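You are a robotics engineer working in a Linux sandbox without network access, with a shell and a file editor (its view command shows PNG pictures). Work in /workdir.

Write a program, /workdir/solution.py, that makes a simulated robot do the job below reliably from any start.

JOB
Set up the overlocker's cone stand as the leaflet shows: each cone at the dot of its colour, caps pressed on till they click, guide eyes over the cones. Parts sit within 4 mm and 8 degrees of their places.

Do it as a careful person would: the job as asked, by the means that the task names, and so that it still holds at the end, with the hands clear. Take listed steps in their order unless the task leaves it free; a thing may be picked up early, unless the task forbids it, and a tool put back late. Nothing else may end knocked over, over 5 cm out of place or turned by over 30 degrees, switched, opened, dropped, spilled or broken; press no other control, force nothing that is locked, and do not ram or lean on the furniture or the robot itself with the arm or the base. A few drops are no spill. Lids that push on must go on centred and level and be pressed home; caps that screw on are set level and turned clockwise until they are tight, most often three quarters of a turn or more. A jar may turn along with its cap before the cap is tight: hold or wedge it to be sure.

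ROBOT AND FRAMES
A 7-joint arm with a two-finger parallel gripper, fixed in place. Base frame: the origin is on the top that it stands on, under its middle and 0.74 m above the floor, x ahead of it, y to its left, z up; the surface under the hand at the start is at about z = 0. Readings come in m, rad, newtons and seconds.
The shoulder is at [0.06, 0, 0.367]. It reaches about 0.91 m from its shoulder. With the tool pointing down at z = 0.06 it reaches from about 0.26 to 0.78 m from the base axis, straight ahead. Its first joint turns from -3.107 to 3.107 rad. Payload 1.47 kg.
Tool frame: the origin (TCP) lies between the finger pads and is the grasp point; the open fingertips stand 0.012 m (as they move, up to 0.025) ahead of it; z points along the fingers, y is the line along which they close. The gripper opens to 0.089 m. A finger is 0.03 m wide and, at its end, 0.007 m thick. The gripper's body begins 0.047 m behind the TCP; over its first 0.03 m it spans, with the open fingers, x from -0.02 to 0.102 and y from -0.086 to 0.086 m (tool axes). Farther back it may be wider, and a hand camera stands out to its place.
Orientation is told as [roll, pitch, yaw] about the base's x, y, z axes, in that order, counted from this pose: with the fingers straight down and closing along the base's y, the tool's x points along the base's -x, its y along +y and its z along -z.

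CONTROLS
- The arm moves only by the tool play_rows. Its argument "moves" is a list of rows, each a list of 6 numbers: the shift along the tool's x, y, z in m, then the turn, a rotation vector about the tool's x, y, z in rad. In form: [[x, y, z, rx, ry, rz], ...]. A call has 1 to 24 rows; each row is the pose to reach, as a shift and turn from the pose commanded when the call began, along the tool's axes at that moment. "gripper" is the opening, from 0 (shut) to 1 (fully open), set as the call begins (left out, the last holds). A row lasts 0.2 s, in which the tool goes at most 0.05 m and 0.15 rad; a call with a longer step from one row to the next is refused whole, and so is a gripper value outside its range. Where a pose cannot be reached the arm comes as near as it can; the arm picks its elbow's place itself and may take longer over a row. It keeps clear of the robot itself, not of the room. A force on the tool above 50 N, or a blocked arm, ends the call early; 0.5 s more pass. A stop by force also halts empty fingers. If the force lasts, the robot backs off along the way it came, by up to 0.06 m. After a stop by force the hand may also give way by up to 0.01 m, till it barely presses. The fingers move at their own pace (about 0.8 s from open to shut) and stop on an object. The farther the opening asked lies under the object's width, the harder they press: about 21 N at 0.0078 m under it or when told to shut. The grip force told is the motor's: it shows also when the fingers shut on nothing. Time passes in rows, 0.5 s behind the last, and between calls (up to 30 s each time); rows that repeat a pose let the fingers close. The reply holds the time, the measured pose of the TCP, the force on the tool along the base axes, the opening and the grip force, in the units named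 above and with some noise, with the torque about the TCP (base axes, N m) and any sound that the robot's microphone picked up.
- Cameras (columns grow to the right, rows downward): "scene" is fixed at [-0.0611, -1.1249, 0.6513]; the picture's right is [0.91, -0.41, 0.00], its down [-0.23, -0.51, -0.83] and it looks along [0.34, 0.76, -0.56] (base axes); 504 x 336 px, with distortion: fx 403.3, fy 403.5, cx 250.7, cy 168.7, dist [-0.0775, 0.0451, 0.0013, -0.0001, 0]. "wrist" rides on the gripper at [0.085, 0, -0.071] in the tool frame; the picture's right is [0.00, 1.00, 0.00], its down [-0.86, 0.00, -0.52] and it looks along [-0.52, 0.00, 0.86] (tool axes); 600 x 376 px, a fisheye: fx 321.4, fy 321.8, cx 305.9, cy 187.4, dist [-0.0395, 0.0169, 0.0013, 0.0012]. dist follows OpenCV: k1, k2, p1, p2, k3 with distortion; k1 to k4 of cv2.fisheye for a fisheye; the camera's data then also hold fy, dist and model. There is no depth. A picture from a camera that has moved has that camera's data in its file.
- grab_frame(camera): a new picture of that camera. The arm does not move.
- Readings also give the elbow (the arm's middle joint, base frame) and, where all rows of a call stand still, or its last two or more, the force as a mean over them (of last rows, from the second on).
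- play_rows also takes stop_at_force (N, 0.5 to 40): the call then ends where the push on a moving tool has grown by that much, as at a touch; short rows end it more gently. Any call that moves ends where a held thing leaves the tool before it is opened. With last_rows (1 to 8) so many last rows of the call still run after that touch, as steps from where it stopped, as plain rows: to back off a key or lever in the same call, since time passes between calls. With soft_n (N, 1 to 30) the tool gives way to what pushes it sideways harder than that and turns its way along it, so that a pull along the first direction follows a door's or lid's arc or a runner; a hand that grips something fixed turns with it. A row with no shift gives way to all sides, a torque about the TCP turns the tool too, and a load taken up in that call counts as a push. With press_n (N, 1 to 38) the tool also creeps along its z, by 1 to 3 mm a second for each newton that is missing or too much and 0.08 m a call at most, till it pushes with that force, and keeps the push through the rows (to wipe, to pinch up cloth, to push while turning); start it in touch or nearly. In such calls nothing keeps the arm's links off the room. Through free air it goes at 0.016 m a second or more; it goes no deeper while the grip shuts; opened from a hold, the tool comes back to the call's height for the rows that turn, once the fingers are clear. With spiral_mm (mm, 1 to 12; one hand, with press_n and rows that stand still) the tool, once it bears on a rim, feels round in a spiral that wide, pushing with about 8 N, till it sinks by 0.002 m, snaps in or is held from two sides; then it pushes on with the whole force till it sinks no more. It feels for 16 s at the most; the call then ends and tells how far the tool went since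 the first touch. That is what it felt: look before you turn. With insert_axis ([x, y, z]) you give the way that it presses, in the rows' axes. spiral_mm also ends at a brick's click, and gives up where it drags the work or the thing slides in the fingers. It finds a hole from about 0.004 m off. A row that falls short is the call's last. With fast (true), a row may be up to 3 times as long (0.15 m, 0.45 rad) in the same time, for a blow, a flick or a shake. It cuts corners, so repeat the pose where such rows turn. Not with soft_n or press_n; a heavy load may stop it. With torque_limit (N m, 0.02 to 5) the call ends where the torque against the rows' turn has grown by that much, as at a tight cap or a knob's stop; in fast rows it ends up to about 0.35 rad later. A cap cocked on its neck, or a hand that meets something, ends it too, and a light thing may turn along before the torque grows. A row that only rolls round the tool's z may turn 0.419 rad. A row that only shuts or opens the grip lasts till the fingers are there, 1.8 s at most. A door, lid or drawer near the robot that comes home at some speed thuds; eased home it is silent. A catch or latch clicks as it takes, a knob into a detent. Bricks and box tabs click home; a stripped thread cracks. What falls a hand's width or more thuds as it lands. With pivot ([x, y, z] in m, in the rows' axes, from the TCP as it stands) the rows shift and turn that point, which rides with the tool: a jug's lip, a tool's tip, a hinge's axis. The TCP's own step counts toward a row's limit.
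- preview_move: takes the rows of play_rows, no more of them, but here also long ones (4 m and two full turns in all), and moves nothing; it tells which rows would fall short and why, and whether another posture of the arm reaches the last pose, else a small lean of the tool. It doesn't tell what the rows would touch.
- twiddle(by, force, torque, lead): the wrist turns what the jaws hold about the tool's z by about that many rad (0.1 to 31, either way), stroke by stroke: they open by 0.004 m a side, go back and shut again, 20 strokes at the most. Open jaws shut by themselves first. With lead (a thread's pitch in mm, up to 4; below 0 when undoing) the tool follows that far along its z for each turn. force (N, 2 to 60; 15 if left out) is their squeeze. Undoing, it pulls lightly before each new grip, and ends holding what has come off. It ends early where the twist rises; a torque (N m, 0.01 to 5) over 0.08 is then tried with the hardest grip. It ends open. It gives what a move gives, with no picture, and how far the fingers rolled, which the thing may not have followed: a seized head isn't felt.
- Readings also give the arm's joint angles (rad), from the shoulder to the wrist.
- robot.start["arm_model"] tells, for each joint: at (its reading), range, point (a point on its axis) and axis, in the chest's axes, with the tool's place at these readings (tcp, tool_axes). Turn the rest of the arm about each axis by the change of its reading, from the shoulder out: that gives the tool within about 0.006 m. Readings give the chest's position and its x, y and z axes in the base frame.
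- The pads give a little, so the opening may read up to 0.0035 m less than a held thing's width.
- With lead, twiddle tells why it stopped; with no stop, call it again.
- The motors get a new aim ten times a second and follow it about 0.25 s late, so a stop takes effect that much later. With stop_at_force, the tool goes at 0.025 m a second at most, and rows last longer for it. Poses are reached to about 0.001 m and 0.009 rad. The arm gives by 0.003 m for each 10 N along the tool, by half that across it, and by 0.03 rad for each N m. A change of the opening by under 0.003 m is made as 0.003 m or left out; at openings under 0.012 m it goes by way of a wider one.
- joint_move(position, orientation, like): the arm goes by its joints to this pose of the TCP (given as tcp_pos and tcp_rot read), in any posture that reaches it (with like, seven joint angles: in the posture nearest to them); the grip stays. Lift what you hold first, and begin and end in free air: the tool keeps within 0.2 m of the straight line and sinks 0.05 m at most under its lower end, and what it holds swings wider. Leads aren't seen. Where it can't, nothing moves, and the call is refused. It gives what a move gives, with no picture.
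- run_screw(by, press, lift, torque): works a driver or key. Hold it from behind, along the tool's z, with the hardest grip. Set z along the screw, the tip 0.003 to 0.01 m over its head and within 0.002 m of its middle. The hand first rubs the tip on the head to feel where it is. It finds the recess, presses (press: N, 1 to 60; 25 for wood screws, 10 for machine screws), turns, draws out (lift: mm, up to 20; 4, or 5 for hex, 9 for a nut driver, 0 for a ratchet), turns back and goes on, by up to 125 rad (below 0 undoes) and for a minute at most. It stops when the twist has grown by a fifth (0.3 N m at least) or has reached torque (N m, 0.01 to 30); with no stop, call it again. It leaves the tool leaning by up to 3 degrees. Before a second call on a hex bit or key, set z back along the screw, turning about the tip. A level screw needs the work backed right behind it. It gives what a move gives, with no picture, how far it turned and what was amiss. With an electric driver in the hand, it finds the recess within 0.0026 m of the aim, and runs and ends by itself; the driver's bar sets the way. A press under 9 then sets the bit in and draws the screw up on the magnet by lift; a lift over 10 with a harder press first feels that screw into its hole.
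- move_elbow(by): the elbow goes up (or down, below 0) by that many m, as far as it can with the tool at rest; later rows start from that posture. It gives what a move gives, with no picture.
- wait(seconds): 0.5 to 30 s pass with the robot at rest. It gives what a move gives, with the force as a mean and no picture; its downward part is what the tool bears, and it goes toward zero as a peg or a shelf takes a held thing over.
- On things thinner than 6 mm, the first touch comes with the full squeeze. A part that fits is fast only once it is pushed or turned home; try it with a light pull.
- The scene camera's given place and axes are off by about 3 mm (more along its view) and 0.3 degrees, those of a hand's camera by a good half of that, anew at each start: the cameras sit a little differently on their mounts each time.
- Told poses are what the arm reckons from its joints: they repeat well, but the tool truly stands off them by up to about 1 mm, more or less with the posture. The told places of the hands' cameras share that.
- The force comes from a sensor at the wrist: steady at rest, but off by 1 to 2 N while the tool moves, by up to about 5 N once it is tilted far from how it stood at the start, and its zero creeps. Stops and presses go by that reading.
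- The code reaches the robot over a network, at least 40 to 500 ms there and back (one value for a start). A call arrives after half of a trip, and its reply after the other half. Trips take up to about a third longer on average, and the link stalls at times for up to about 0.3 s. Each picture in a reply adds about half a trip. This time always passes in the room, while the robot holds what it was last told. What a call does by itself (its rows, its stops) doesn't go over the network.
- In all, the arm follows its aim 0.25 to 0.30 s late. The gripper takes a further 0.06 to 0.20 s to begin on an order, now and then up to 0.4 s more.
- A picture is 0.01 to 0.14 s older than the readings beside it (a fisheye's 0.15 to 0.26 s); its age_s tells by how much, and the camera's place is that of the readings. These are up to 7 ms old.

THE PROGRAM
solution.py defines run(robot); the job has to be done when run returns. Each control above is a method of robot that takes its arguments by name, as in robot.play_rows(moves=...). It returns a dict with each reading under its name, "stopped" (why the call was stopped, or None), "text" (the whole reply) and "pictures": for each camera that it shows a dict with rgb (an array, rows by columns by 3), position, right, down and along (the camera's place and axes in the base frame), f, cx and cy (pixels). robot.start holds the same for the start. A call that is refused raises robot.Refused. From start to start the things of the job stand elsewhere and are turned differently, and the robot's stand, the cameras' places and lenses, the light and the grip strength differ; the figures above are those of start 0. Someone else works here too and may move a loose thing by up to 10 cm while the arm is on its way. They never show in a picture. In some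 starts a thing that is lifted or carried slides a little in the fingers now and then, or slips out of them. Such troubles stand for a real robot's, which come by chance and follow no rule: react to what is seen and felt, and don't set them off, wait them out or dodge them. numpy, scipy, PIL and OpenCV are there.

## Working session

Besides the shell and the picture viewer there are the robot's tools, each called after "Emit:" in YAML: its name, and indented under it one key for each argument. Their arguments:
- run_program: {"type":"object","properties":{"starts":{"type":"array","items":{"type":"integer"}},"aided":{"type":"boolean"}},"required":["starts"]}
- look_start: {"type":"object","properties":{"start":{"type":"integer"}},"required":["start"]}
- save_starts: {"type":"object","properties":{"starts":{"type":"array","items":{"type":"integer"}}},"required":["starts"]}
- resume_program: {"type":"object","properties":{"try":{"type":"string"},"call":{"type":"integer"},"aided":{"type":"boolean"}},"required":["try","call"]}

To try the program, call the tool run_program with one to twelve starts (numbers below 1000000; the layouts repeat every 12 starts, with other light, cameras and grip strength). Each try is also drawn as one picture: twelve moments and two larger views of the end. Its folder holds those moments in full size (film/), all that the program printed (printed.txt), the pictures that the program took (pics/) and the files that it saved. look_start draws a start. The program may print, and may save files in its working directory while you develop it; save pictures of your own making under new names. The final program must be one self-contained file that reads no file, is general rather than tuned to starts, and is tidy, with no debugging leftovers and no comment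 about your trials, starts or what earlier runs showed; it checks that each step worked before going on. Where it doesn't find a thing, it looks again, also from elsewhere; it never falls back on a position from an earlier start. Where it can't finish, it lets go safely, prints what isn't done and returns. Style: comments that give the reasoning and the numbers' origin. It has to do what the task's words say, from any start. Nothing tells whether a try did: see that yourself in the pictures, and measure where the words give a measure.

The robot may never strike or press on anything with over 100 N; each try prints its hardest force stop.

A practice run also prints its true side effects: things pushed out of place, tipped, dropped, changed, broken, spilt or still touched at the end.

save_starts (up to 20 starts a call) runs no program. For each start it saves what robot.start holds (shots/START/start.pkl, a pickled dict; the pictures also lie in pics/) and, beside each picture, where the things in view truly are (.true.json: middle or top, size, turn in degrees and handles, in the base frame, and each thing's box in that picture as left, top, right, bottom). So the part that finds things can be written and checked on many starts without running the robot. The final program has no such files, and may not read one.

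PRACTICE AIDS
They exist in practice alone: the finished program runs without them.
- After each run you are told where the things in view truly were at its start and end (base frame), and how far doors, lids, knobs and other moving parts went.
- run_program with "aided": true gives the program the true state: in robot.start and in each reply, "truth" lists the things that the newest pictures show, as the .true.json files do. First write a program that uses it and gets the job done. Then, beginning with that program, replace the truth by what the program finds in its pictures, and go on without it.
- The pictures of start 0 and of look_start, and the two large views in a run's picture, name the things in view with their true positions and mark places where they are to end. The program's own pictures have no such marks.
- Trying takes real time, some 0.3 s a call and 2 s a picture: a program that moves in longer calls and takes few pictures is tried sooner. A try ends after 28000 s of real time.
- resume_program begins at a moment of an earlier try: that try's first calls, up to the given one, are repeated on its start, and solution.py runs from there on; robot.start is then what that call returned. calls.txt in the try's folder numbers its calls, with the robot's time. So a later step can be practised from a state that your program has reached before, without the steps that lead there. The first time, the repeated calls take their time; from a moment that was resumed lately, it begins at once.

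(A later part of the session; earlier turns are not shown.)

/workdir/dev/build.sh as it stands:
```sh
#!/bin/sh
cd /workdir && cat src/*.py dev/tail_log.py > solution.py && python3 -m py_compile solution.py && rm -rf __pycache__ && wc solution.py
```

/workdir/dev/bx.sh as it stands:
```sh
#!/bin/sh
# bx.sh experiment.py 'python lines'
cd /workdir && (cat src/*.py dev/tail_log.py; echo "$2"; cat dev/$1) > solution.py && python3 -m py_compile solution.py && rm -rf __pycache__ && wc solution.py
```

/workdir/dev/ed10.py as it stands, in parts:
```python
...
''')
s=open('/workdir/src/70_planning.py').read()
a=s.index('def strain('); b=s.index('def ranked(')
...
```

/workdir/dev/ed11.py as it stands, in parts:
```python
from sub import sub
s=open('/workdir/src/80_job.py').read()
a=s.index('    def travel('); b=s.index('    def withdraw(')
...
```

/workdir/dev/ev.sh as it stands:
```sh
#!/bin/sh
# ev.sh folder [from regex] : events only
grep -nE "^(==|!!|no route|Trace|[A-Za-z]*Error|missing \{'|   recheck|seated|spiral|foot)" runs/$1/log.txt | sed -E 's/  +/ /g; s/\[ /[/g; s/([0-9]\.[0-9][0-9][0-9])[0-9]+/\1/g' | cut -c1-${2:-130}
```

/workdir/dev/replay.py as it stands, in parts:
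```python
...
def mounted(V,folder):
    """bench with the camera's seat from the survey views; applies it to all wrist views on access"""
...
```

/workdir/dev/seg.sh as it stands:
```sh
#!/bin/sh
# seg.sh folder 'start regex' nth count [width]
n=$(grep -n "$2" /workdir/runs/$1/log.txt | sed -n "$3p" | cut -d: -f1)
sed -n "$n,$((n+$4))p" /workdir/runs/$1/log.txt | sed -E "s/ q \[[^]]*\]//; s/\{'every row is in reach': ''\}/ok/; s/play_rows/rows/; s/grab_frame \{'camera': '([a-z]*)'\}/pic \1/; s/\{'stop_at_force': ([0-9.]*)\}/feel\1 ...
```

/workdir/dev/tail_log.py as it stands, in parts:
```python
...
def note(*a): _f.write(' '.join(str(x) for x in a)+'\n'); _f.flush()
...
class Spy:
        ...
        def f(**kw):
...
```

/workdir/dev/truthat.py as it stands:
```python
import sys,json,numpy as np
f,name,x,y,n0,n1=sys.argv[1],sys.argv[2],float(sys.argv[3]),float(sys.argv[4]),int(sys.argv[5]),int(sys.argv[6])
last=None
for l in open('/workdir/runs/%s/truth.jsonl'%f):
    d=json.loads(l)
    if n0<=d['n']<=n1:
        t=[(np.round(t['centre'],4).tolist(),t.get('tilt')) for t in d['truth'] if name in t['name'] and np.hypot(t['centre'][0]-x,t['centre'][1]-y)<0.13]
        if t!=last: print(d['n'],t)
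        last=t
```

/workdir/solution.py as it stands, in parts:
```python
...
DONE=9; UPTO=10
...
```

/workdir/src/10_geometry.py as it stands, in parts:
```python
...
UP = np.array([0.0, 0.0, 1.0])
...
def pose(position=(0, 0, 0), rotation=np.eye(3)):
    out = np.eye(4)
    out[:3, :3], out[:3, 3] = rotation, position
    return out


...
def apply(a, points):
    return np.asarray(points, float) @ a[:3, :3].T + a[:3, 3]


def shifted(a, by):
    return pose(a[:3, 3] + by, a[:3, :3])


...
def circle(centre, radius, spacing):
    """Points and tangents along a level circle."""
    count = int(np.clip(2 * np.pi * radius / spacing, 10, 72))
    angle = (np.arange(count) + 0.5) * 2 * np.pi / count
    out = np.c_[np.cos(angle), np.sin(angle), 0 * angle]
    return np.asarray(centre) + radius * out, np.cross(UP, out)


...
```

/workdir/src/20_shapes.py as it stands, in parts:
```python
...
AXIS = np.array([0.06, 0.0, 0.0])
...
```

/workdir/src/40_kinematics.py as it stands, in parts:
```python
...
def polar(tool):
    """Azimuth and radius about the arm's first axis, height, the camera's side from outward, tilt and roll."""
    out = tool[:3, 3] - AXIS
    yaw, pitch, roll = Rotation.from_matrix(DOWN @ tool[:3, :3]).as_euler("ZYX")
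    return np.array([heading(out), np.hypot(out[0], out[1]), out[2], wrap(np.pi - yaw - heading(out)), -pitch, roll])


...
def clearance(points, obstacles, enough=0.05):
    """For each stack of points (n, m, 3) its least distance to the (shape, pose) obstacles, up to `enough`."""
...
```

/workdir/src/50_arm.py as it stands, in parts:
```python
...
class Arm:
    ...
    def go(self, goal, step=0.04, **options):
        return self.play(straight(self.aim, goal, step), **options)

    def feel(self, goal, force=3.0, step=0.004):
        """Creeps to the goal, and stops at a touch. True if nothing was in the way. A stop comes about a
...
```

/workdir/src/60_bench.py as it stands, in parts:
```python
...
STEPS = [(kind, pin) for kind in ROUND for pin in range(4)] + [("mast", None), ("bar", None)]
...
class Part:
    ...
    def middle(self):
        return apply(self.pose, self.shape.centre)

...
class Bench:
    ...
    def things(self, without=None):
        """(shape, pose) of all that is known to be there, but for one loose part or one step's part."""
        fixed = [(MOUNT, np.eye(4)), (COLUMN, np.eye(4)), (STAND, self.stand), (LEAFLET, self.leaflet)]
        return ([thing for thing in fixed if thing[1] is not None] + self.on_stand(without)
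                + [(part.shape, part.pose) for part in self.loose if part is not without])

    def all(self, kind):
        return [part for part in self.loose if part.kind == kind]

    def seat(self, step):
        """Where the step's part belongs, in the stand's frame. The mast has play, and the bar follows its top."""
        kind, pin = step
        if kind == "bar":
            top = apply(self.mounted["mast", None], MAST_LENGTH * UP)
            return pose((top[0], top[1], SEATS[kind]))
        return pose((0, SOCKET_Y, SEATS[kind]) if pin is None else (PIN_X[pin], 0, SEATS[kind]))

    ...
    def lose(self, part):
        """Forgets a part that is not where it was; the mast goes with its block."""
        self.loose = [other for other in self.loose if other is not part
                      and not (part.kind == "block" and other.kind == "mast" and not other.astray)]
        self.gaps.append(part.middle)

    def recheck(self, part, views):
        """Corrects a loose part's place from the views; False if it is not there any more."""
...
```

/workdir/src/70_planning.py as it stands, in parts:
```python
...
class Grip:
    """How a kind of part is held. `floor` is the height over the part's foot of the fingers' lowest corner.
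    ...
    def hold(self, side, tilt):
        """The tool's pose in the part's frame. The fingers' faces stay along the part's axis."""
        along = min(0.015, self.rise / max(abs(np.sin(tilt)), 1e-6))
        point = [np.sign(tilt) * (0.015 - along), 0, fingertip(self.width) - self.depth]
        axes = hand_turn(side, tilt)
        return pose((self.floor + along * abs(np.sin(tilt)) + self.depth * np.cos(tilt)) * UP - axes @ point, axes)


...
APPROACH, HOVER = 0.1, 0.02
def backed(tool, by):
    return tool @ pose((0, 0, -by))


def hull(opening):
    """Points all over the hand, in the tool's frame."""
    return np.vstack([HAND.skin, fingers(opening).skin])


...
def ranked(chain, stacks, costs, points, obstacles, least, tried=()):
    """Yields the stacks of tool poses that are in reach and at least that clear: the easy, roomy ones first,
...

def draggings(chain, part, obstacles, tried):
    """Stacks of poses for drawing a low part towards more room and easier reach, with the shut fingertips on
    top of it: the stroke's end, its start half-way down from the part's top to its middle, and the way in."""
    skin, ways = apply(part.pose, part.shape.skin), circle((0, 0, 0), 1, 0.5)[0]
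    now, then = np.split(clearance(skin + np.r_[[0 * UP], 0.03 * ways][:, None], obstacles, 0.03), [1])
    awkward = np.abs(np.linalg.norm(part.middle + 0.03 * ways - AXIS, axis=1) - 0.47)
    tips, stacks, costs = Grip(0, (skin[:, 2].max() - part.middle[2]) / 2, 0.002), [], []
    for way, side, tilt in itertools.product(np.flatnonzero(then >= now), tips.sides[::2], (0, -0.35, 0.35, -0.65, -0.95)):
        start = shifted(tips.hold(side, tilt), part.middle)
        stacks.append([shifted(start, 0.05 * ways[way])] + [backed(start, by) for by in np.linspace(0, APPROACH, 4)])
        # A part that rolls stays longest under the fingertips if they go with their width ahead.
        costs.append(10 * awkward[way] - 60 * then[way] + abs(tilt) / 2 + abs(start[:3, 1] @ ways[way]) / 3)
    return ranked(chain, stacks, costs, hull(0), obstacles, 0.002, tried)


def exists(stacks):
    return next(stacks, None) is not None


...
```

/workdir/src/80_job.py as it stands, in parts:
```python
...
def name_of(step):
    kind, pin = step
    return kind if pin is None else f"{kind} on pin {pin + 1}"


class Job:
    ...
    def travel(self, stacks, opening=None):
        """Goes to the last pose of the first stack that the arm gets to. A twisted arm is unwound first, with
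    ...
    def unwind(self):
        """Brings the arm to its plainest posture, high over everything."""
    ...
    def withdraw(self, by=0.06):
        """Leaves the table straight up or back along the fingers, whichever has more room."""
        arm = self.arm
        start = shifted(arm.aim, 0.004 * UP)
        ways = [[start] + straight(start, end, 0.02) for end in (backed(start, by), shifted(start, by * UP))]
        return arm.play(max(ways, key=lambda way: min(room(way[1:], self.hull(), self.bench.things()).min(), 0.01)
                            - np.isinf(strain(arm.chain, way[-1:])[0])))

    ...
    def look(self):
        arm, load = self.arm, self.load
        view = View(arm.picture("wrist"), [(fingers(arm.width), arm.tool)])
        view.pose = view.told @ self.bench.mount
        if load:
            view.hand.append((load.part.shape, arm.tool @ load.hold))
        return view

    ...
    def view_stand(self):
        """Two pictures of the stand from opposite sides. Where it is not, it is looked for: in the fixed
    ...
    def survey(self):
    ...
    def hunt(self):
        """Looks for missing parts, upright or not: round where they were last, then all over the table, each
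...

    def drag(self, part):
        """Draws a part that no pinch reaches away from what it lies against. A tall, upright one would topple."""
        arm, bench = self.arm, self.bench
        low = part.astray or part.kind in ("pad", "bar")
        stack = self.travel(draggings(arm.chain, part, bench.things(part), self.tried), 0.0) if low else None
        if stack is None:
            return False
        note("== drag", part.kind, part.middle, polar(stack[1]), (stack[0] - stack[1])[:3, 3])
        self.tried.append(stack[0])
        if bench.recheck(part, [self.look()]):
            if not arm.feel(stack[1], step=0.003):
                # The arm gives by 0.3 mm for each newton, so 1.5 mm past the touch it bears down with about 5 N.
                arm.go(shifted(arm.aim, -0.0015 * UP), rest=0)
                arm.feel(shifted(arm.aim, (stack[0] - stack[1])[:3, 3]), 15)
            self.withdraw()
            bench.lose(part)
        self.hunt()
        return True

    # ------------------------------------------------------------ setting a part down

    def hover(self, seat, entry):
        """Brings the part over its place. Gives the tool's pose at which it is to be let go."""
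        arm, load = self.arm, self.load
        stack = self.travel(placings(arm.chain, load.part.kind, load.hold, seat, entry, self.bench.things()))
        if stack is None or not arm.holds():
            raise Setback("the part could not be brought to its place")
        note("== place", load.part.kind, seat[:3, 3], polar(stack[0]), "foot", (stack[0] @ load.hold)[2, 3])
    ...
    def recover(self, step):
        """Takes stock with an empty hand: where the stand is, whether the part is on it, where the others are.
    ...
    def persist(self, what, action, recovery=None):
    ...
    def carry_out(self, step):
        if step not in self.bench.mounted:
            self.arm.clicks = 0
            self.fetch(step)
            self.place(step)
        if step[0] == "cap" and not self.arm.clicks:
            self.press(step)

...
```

Emit:
resume_program:
  try: "020_start31"
  call: 218
  aided: true

```text
start 31: the program crashed; ended at 394 s after 0 calls; force stops 0; side effects: none; picture: runs/021_start31/film.png
truly, at the start (base frame, m): felt pad middle [0.321, -0.033, 0.004], turned -26.0 degrees; cone holder middle [0.249, -0.064, 0.019], turned -75.0 degrees; thread cone middle [0.73, -0.192, 0.038], turned -63.0 degrees; felt pad middle [0.656, -0.26, 0.004], turned -50.0 degrees; cone holder middle [0.544, -0.331, 0.019], turned -16.0 degrees; thread cone middle [0.819, -0.287, 0.038], turned -68.0 degrees; felt pad middle [0.328, 0.082, 0.004], turned -25.0 degrees; cone holder middle [0.25, 0.047, 0.019], turned -66.0 degrees; thread cone middle [0.423, 0.11, 0.038], turned -51.0 degrees; felt pad middle [0.767, -0.362, 0.004], turned -18.0 degrees; cone holder middle [0.628, -0.349, 0.019], turned -73.0 degrees; thread cone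 middle [0.408, 0.202, 0.038], turned -45.0 degrees; mast middle [0.728, -0.454, 0.106], turned -81.0 degrees; thread guide bar middle [0.442, -0.192, 0.009], turned -50.0 degrees; cone cap middle [0.208, -0.008, 0.01], turned -47.0 degrees; cone cap middle [0.356, 0.162, 0.01], turned -55.0 degrees
truly, at the end (base frame, m): felt pad middle [0.454, -0.03, 0.018], turned -53.0 degrees; thread cone middle [0.453, -0.029, 0.06], turned -48.0 degrees; felt pad middle [0.504, -0.081, 0.018], turned -45.0 degrees; cone holder middle [0.505, -0.081, 0.041], turned -1.0 degrees; thread cone middle [0.754, -0.399, 0.022], turned 96.0 degrees; felt pad middle [0.555, -0.132, 0.018], turned -86.0 degrees; cone holder middle [0.606, -0.183, 0.041], turned -126.0 degrees; thread cone middle [0.423, 0.11, 0.038], turned -51.0 degrees; felt pad middle [0.606, -0.183, 0.018], turned -10.0 degrees; cone holder middle [0.555, -0.132, 0.041], turned -58.0 degrees; thread cone middle [0.408, 0.202, 0.038], turned -45.0 degrees; mast middle [0.728, -0.455, 0.106], turned -81.0 degrees; thread guide bar middle [0.442, -0.192, 0.009], turned -50.0 degrees; cone cap middle [0.208, -0.008, 0.01], turned -47.0 degrees; cone cap middle [0.356, 0.162, 0.01], turned -55.0 degrees; cone cap middle [0.203, 0.161, 0.01], turned -60.0 degrees
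Traceback (most recent call last):
  File "solution.py", line 1955, in run
    job.survey()
    ~~~~~~~~~~^^
  File "solution.py", line 1534, in survey
    self.unwind()
    ~~~~~~~~~~~^^
  File "solution.py", line 1475, in unwind
    if (self.follow([from_polar(azimuth, 0.45, height, side, lean * tilt)])
        ~~~~~~~~~~~^^^^^^^^^^^^^^^^^^^^^^^^^^^^^^^^^^^^^^^^^^^^^^^^^^^^^^^^
  File "solution.py", line 1440, in follow
    arm, things = self.arm, self.bench.things()
                            ~~~~~~~~~~~~~~~~~^^
  File "solution.py", line 903, in things
    return ([thing for thing in fixed if thing[1] is not None] + self.on_stand(without)
                                                                 ~~~~~~~~~~~~~^^^^^^^^^
  File "solution.py", line 898, in on_stand
    return [(SHAPES[step[0]], self.stand @ where) for step, where in self.mounted.items() if step != without]
                              ~~~~~~~~~~~^~~~~~~
ValueError: matmul: Input operand 0 does not have enough dimensions (has 0, gufunc core with signature (n?,k),(k,m?)->(n?,m?) requires 1)
```

```bash
cd /workdir/dev && cat > exp_resume.py <<'EOF'


def run(robot):
    robot=Spy(robot); job=Job(robot); b=job.bench
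    job.unwind(); job.view_stand()
    for s in STEPS[:DONE]: b.mounted[s]=b.seat(s)
    job.survey()
    for step in STEPS[DONE:UPTO]:
        job.tried=[]
        job.persist(name_of(step), lambda: job.carry_out(step), lambda: job.recover(step))
    print('ok')
EOF
sed -i 's/    job.unwind(); job.view_stand()/    b.stand=pose(STAND_AT[:2]+(0,),turn(z=STAND_AT[2])); b.loosen(0.02); b.read_stand_=b.read_stand/' exp_resume.py; ./bx.sh exp_resume.py "DONE=9; UPTO=10; STAND_AT=(0.53,-0.106,-np.pi/4)"
```

```text
  1960  13905 108527 solution.py
```

Emit:
resume_program:
  try: "020_start31"
  call: 218
  aided: true

```text
start 31: the program ran to its end; ended at 833 s after 209 calls; force stops 0; side effects: none; picture: runs/022_start31/film.png
truly, at the start (base frame, m): felt pad middle [0.321, -0.033, 0.004], turned -26.0 degrees; cone holder middle [0.249, -0.064, 0.019], turned -75.0 degrees; thread cone middle [0.73, -0.192, 0.038], turned -63.0 degrees; felt pad middle [0.656, -0.26, 0.004], turned -50.0 degrees; cone holder middle [0.544, -0.331, 0.019], turned -16.0 degrees; thread cone middle [0.819, -0.287, 0.038], turned -68.0 degrees; felt pad middle [0.328, 0.082, 0.004], turned -25.0 degrees; cone holder middle [0.25, 0.047, 0.019], turned -66.0 degrees; thread cone middle [0.423, 0.11, 0.038], turned -51.0 degrees; felt pad middle [0.767, -0.362, 0.004], turned -18.0 degrees; cone holder middle [0.628, -0.349, 0.019], turned -73.0 degrees; thread cone middle [0.408, 0.202, 0.038], turned -45.0 degrees; mast middle [0.728, -0.454, 0.106], turned -81.0 degrees; thread guide bar middle [0.442, -0.192, 0.009], turned -50.0 degrees; cone cap middle [0.208, -0.008, 0.01], turned -47.0 degrees; cone cap middle [0.356, 0.162, 0.01], turned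 -55.0 degrees
truly, at the end (base frame, m): felt pad middle [0.454, -0.03, 0.018], turned -53.0 degrees; thread cone middle [0.453, -0.029, 0.06], turned -48.0 degrees; thread cone middle [0.505, -0.082, 0.06], turned -71.0 degrees; felt pad middle [0.555, -0.132, 0.018], turned -86.0 degrees; cone holder middle [0.606, -0.183, 0.041], turned -126.0 degrees; thread cone middle [0.423, 0.11, 0.038], turned -51.0 degrees; felt pad middle [0.606, -0.183, 0.018], turned -10.0 degrees; cone holder middle [0.555, -0.132, 0.041], turned -58.0 degrees; thread cone middle [0.408, 0.202, 0.038], turned -45.0 degrees; mast middle [0.728, -0.457, 0.106], turned -84.0 degrees; thread guide bar middle [0.442, -0.192, 0.009], turned -50.0 degrees; cone cap middle [0.208, -0.008, 0.01], turned -47.0 degrees; cone cap middle [0.356, 0.162, 0.01], turned -55.0 degrees; cone cap middle [0.203, 0.161, 0.01], turned -60.0 degrees; cone cap middle [0.268, 0.169, 0.01], turned -46.0 degrees; stand base middle [0.533, -0.103, 0.058], turned -45.0 degrees
cone on pin 2: no cone is to be seen where the hand can take it
ok
```

```bash
cd /workdir/dev && ./ev.sh 022_start31 140 2>/dev/null; cd ..; dev/ev.sh 022_start31 140; dev/seg.sh 022_start31 '== drag' 1 9 170; python3 dev/truthat.py 022_start31 "thread cone" 0.72 -0.35 0 330 | cut -c1-150 | head
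```

```text
65:missing {'cone': 1}
66:missing {'cone': 1}
67:missing {'cone': 1}
127:no route False [-0.499 0.771 0.158 -0.547 -0.35 0. ]
138:== drag cone [0.754 -0.399 0.022] [-0.522 0.801 0.064 2.616 0.35 0. ] [-0.012 0.048 0. ]
140: recheck astray 0.703 1.0 0.755 [0.448 -0.208 0.000] 0.001
144:missing {'cone': 1}
169:no route False [-0.499 0.771 0.158 -0.547 -0.35 0. ]
177:== drag cone [0.754 -0.399 0.022] [-0.518 0.796 0.064 -0.528 -0.65 0. ] [-0.012 0.048 0. ]
179: recheck astray 0.912 0.976 0.897 [0.178 -0.160 0.000] 0.003
185:missing {'cone': 1}
207:== drag cone [0.756 -0.401 0.022] [-0.522 0.798 0.064 -0.000 -0.65 0. ] [-0.012 0.048 0. ]
209: recheck astray 0.955 0.889 0.919 [0.278 -0.040 -0. ] 0.002
215:missing {'cone': 1}
236:!! setback cone on pin 2 no cone is to be seen where the hand can take it
268:== drag cone [0.757 -0.399 0.022] [-0.520 0.798 0.064 -0.003 -0.65 0. ] [0.035 0.035 0. ]
270: recheck astray 0.914 0.914 0.914 [0.252 0.120 -0.000] 0.001
276:missing {'cone': 1}
320:== fetch cone [0.805 -0.402 0.025 ] [-0.510 0.811 0.040 -2.530 0.457 0.291] astray
322: recheck astray 0.778 1.0 0.730 [1.220 0.118 0.001] 0.002
336:== set down cone [0.576 -0.327 0.037] [-0.564 0.611 0.037 1.083 -1.176 0.008] 0.0
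340:missing {'cone': 1}
369:== fetch cone [0.593 -0.317 -0. ] [-0.536 0.621 0.059 0.012 -0. -0. ] 
380:== place cone [0.504 -0.081 0.022] [-0.180 0.452 0.082 -0.076 0.002 0. ] foot 0.022
389:foot [0.181 -0.357 -0.199]
394:seated ('cone', 1) support 0.94 seen 0.88 [0.201 -0.394 -0.190] 0.001
== drag cone [ 0.7544 -0.3995 0.0222] [-0.5222 0.8014 0.0641 2.6166 0.35 0. ] [-0.0129 0.0483 0. ]
 58 pic wrist 
 recheck astray 0.7037037037037037 1.0 0.7550432276657061 [ 0.4484 -0.2084 0.0009] 0.0016237736901413672
 59 rows 18 feel3.0 520.6 [0.7459,-0.3854,0.1067] [0.0,-0.349,-1.047] F [0.1,-0.2,0.4] w 0.0 22.3 
 60 rows 16 feel3.0 523.0 [0.7474,-0.3908,0.0892] [0.002,-0.354,-1.047] F [0.2,-0.2,0.3] w 0.0 23.3 {'out of reach,approached as far as the arm can': 'row 8 (row 8: the a
 61 rows 5 525.1 [0.7365,-0.373,0.1492] [0.002,-0.352,-1.047] F [-0.2,-0.2,-0.4] w 0.0 23.0 
missing {'cone': 1}
 63 rows 9 {'gripper': 1.0} 528.5 [0.6247,-0.321,0.3119] [0.005,-0.248,-1.384] F [0.0,-0.3,0.2] w 0.0885 0.2 
 64 rows 9 {'gripper': 1.0} 531.1 [0.6105,-0.3458,0.3117] [0.0,0.073,-2.393] F [0.0,0.0,0.0] w 0.0885 0.1 
7 [([0.754, -0.399, 0.022], 94)]
92 [([0.757, -0.401, 0.022], 94)]
113 [([0.757, -0.399, 0.022], 94)]
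149 [([0.767, -0.402, 0.022], 94)]
185 []
```

```bash
cd /workdir; for i in 2 3 4; do dev/seg.sh 022_start31 '== drag' $i 7 230 | grep rows; done; grep -m1 "out of reach" runs/022_start31/log.txt | cut -c1-600;  cd dev; python3 - <<'EOF'
import cv2,glob,numpy as np
fs=sorted(glob.glob('/workdir/runs/022_start31/pics/*wrist.png'))
print([f[-13:-10] for f in fs])
sel=[fs[i] for i in (6,7,9,10,12,13)]
cv2.imwrite('/workdir/dev/o.png',np.vstack([np.hstack([cv2.imread(f) for f in sel[i:i+2]]) for i in (0,2)]))
EOF
```

```text
 84 rows 18 feel3.0 572.3 [0.7371,-0.37,0.1022] [0.001,0.649,2.098] F [-0.1,-0.2,0.3] w 0.0 22.8 
 85 rows 16 feel3.0 576.3 [0.7502,-0.392,0.0704] [0.003,0.649,2.098] F [-0.4,-0.2,1.0] w 0.0 23.2 stopped in row 16
 86 rows 1 577.3 [0.7502,-0.3907,0.0698] [0.001,0.651,2.098] F [-0.3,-0.3,1.9] w 0.0 23.0 
 87 rows 13 feel15 580.8 [0.7367,-0.3434,0.069] [0.003,0.651,2.098] F [-0.1,-0.2,0.2] w 0.0 23.0 
 88 rows 5 582.6 [0.7183,-0.311,0.1201] [0.001,0.651,2.098] F [-0.1,-0.2,0.4] w 0.0 22.8 
 103 rows 18 feel3.0 614.8 [0.7272,-0.3849,0.1019] [-0.002,0.651,2.621] F [-0.3,-0.4,0.2] w 0.0 20.3 
 104 rows 16 feel3.0 618.9 [0.7498,-0.3976,0.0706] [-0.002,0.651,2.621] F [-0.7,-0.2,1.6] w 0.0 21.9 stopped in row 16
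 105 rows 1 619.9 [0.7492,-0.3976,0.0704] [-0.002,0.654,2.622] F [0.4,-0.3,3.3] w 0.0 22.0 
 106 rows 13 feel15 623.3 [0.7364,-0.3487,0.0678] [-0.002,0.651,2.621] F [-0.4,-0.3,0.2] w 0.0 20.8 
 107 rows 5 625.2 [0.7047,-0.33,0.1203] [-0.002,0.653,2.622] F [-0.1,-0.5,0.1] w 0.0 20.6 
 139 rows 18 feel3.0 693.0 [0.7281,-0.3825,0.1009] [0.002,0.649,2.618] F [-0.2,-0.3,0.2] w 0.0 21.9 
 140 rows 16 feel3.0 697.0 [0.7479,-0.3947,0.0709] [0.002,0.649,2.618] F [-0.1,-0.2,0.7] w 0.0 21.9 stopped in row 16
 141 rows 1 698.0 [0.7487,-0.3947,0.0707] [0.0,0.652,2.618] F [-0.6,1.3,4.7] w 0.0 21.7 
 142 rows 13 feel15 701.4 [0.7835,-0.3597,0.0682] [0.002,0.649,2.618] F [-0.4,-0.2,0.2] w 0.0 21.9 
 143 rows 5 703.3 [0.7518,-0.3403,0.12] [0.0,0.649,2.618] F [-0.3,-0.2,-0.1] w 0.0 21.9 
  60 play_rows 16 {'stop_at_force': 3.0} 523.0 [0.7474, -0.3908, 0.0892] [0.002, -0.354, -1.047] F [0.2, -0.2, 0.3] w 0.0 23.3 q [-0.46  1.48 -0.04  0.43 -0.18  0.94 -2.47]  {'out of reach, approached as far as the arm can': 'row 8 (row 8: the arm is stretched; short by 0.004 m and 0.0 rad)'}
['265', '272', '276', '281', '284', '287', '291', '295', '299', '302', '309', '320', '333', '339', '347', '356', '363', '367', '379', '385', '393', '400', '405', '417', '423', '431', '455', '459', '463', '471', '480']
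```

View /workdir/dev/o.png

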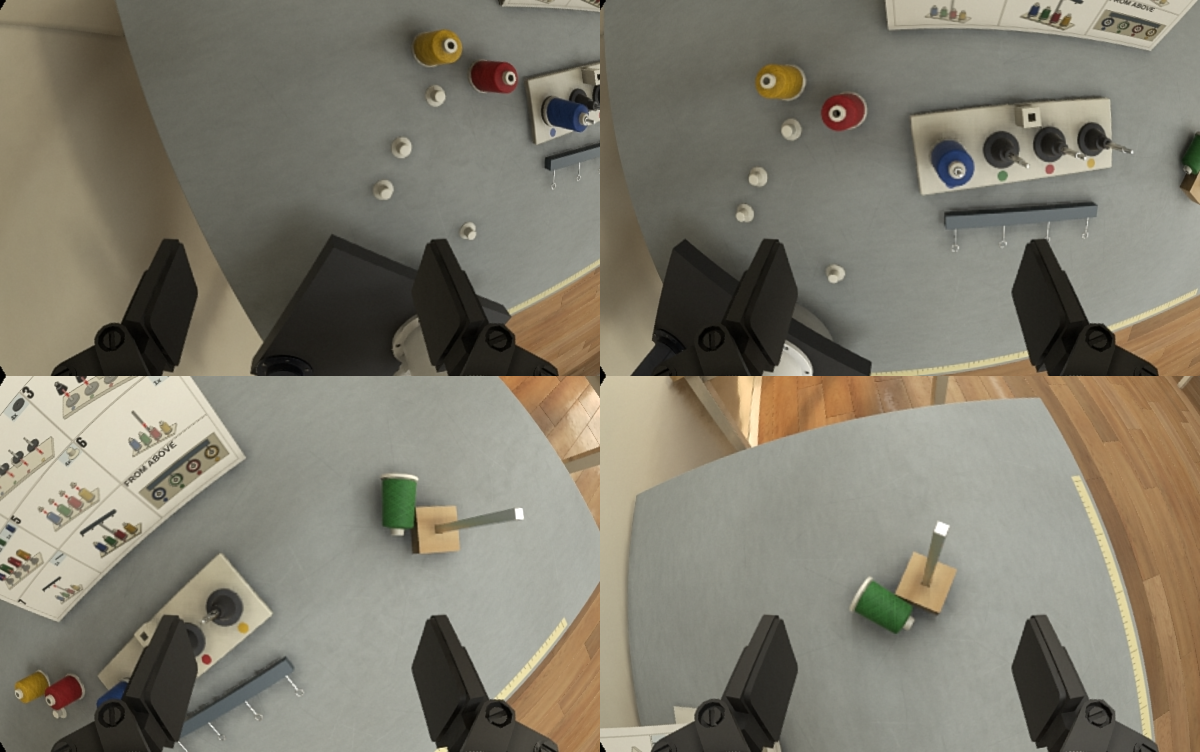

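```bash
cd /workdir/dev && python3 - <<'EOF'
import re
p='/workdir/src/70_planning.py'; s=open(p).read()
a=s.index('def draggings'); b=s.index('def exists')
s=s[:a]+'''def draggings(chain, part, opening, obstacles, tried):
    """Stacks of poses for drawing a low part towards more room and easier reach with the fingertips on top of
    it: the stroke's start, half-way down from the part's top to its middle, the stroke's end, and the way in."""
    skin, ways = apply(part.pose, part.shape.skin), circle((0, 0, 0), 1, 0.5)[0]
    now, then = np.split(clearance(skin + np.r_[[0 * UP], 0.03 * ways][:, None], obstacles, 0.03), [1])
    awkward = np.abs(np.linalg.norm(part.middle + 0.03 * ways - AXIS, axis=1) - 0.47)
    tips, stacks, costs = Grip(opening, (skin[:, 2].max() - part.middle[2]) / 2, 0.002), [], []
    for way, side, tilt in itertools.product(np.flatnonzero(then >= now), tips.sides[::2], (0, -0.35, 0.35, -0.65, -0.95)):
        start = shifted(tips.hold(side, tilt), part.middle)
        stacks.append([start, shifted(start, 0.05 * ways[way])] + [backed(start, by) for by in (0.03, 0.06, APPROACH)])
        # The fingers' line is best across the axis of a part that can roll.
        costs.append(10 * awkward[way] - 60 * then[way] + abs(tilt) / 2 + abs(start[:3, 1] @ part.pose[:3, 2]))
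    return ranked(chain, stacks, costs, hull(opening), obstacles, 0.002, tried)


'''+s[b:]
open(p,'w').write(s)
p='/workdir/src/80_job.py'; s=open(p).read()
a=s.index('    def drag('); b=s.index('    # ------------------------------------------------------------ setting a part down')
s=s[:a]+'''    def drag(self, part):
        """Draws a part that no pinch reaches away from what it lies against. A tall, upright one would topple."""
        arm, bench = self.arm, self.bench
        # Fingertips 26 mm apart sit 4 mm deep astride a lying cone, so that it cannot roll out from under them.
        low, opening = part.astray or part.kind in ("pad", "bar"), 0.026 * (part.kind == "cone")
        stack = self.travel(draggings(arm.chain, part, opening, bench.things(part), self.tried), opening) if low else None
        if stack is None:
            return False
        note("== drag", part.kind, part.middle, polar(stack[0]), (stack[1] - stack[0])[:3, 3])
        self.tried.append(stack[0])
        if bench.recheck(part, [self.look()]):
            if not arm.feel(stack[0], step=0.003):
                # The arm gives by 0.3 mm for each newton, so 1.5 mm past the touch it bears down with about 5 N.
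                arm.go(shifted(arm.aim, -0.0015 * UP), rest=0)
                arm.feel(shifted(arm.aim, (stack[1] - stack[0])[:3, 3]), 15)
            self.withdraw()
            bench.lose(part)
        self.hunt()
        return True

'''+s[b:]
open(p,'w').write(s)
EOF
cat >> exp_resume.py <<'EOF'
    for kind in ('pad','bar'):
        for part in b.all(kind)[:1]:
            m=part.middle; job.tried=[]; print(kind, job.drag(part), [(p.middle-m).round(3) for p in b.all(kind)])
EOF
./bx.sh exp_resume.py "DONE=9; UPTO=10; STAND_AT=(0.53,-0.106,-np.pi/4)"
```

```text
  1964  13950 108885 solution.py
```

Emit:
resume_program:
  try: "020_start31"
  call: 218
  aided: true

```text
start 31: the program ran to its end; ended at 642 s after 132 calls; force stops 0; side effects: none; picture: runs/023_start31/film.png
truly, at the start (base frame, m): felt pad middle [0.321, -0.033, 0.004], turned -26.0 degrees; cone holder middle [0.249, -0.064, 0.019], turned -75.0 degrees; thread cone middle [0.73, -0.192, 0.038], turned -63.0 degrees; felt pad middle [0.656, -0.26, 0.004], turned -50.0 degrees; cone holder middle [0.544, -0.331, 0.019], turned -16.0 degrees; thread cone middle [0.819, -0.287, 0.038], turned -68.0 degrees; felt pad middle [0.328, 0.082, 0.004], turned -25.0 degrees; cone holder middle [0.25, 0.047, 0.019], turned -66.0 degrees; thread cone middle [0.423, 0.11, 0.038], turned -51.0 degrees; felt pad middle [0.767, -0.362, 0.004], turned -18.0 degrees; cone holder middle [0.628, -0.349, 0.019], turned -73.0 degrees; thread cone middle [0.408, 0.202, 0.038], turned -45.0 degrees; mast middle [0.728, -0.454, 0.106], turned -81.0 degrees; thread guide bar middle [0.442, -0.192, 0.009], turned -50.0 degrees; cone cap middle [0.208, -0.008, 0.01], turned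 -47.0 degrees; cone cap middle [0.356, 0.162, 0.01], turned -55.0 degrees
truly, at the end (base frame, m): felt pad middle [0.454, -0.03, 0.018], turned -53.0 degrees; thread cone middle [0.453, -0.029, 0.06], turned -48.0 degrees; thread cone middle [0.504, -0.081, 0.06], turned 5.0 degrees; felt pad middle [0.555, -0.132, 0.018], turned -86.0 degrees; cone holder middle [0.606, -0.183, 0.041], turned -126.0 degrees; thread cone middle [0.423, 0.11, 0.038], turned -51.0 degrees; felt pad middle [0.606, -0.183, 0.018], turned -10.0 degrees; cone holder middle [0.555, -0.132, 0.041], turned -58.0 degrees; thread cone middle [0.408, 0.202, 0.038], turned -45.0 degrees; mast middle [0.728, -0.455, 0.106], turned -81.0 degrees; thread guide bar middle [0.477, -0.227, 0.009], turned -50.0 degrees; cone cap middle [0.208, -0.008, 0.01], turned -47.0 degrees; cone cap middle [0.356, 0.162, 0.01], turned -55.0 degrees; cone cap middle [0.203, 0.161, 0.01], turned -60.0 degrees; cone cap middle [0.268, 0.169, 0.01], turned -46.0 degrees; stand base middle [0.533, -0.103, 0.058], turned -45.0 degrees
ok
bar True [array([ 0.036, -0.035,  0.   ])]
```

```bash
cd /workdir && for r in runs/020*; do echo "$r stuck: $(grep -c '^stuck True' $r/log.txt) leant $(grep -c leant $r/log.txt) reach $(grep -c 'out of reach' $r/log.txt) heard: $(grep -o "'heard': [^}]*" $r/log.txt | sort | uniq -c | tr -s ' ' | tr '\n' ' ' | cut -c1-100) noroute $(grep -c '^no route' $r/log.txt) spirals $(grep -c '^spiral' $r/log.txt) pecks $(grep -c '^peck' $r/log.txt)"; done | tee /dev/null; cat > dev/stat.sh <<'EOF'
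#!/bin/sh
cd /workdir; for r in runs/$1*; do echo "${r#runs/} stuck $(grep -c '^stuck True' $r/log.txt) leant $(grep -c leant $r/log.txt) reach $(grep -c 'out of reach' $r/log.txt) heard: $(grep -o "'heard': [^}]*" $r/log.txt | cut -c10- | sort | uniq -c | tr -s ' ' | tr '\n' ' ' | cut -c1-100) noroute $(grep -c '^no route' $r/log.txt) spirals $(grep -c '^spiral' $r/log.txt) pecks $(grep -c '^peck' $r/log.txt) drags $(grep -c '^== drag' $r/log.txt)"; done
EOF
chmod +x dev/stat.sh; dev/build.sh
```

```text
runs/020_start24 stuck: 0 leant 2 reach 1 heard:  3 'heard': 'snap'  1 'heard': 'snap', 'stopped in row 4': 'it sank and bears again, or is held from noroute 20 spirals 4 pecks 0
runs/020_start25 stuck: 0 leant 0 reach 2 heard:  3 'heard': 'snap'  1 'heard': 'snap', 'stopped in row 4': "the force on the tool changed by as much noroute 3 spirals 3 pecks 0
runs/020_start28 stuck: 0 leant 0 reach 0 heard:  4 'heard': 'snap'  noroute 0 spirals 2 pecks 0
runs/020_start30 stuck: 0 leant 0 reach 0 heard:  noroute 42 spirals 0 pecks 0
runs/020_start31 stuck: 0 leant 0 reach 0 heard:  1 'heard': 'thud', 'stopped in row 5': 'the held thing left the tool; the commanded pose is now the noroute 0 spirals 0 pecks 0
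runs/020_start32 stuck: 0 leant 0 reach 0 heard:  4 'heard': 'snap'  noroute 0 spirals 3 pecks 0
runs/020_start34 stuck: 0 leant 0 reach 1 heard:  4 'heard': 'snap'  noroute 3 spirals 3 pecks 0
runs/020_start35 stuck: 0 leant 0 reach 0 heard:  4 'heard': 'snap'  noroute 0 spirals 3 pecks 9
  1949  13905 108256 solution.py
```

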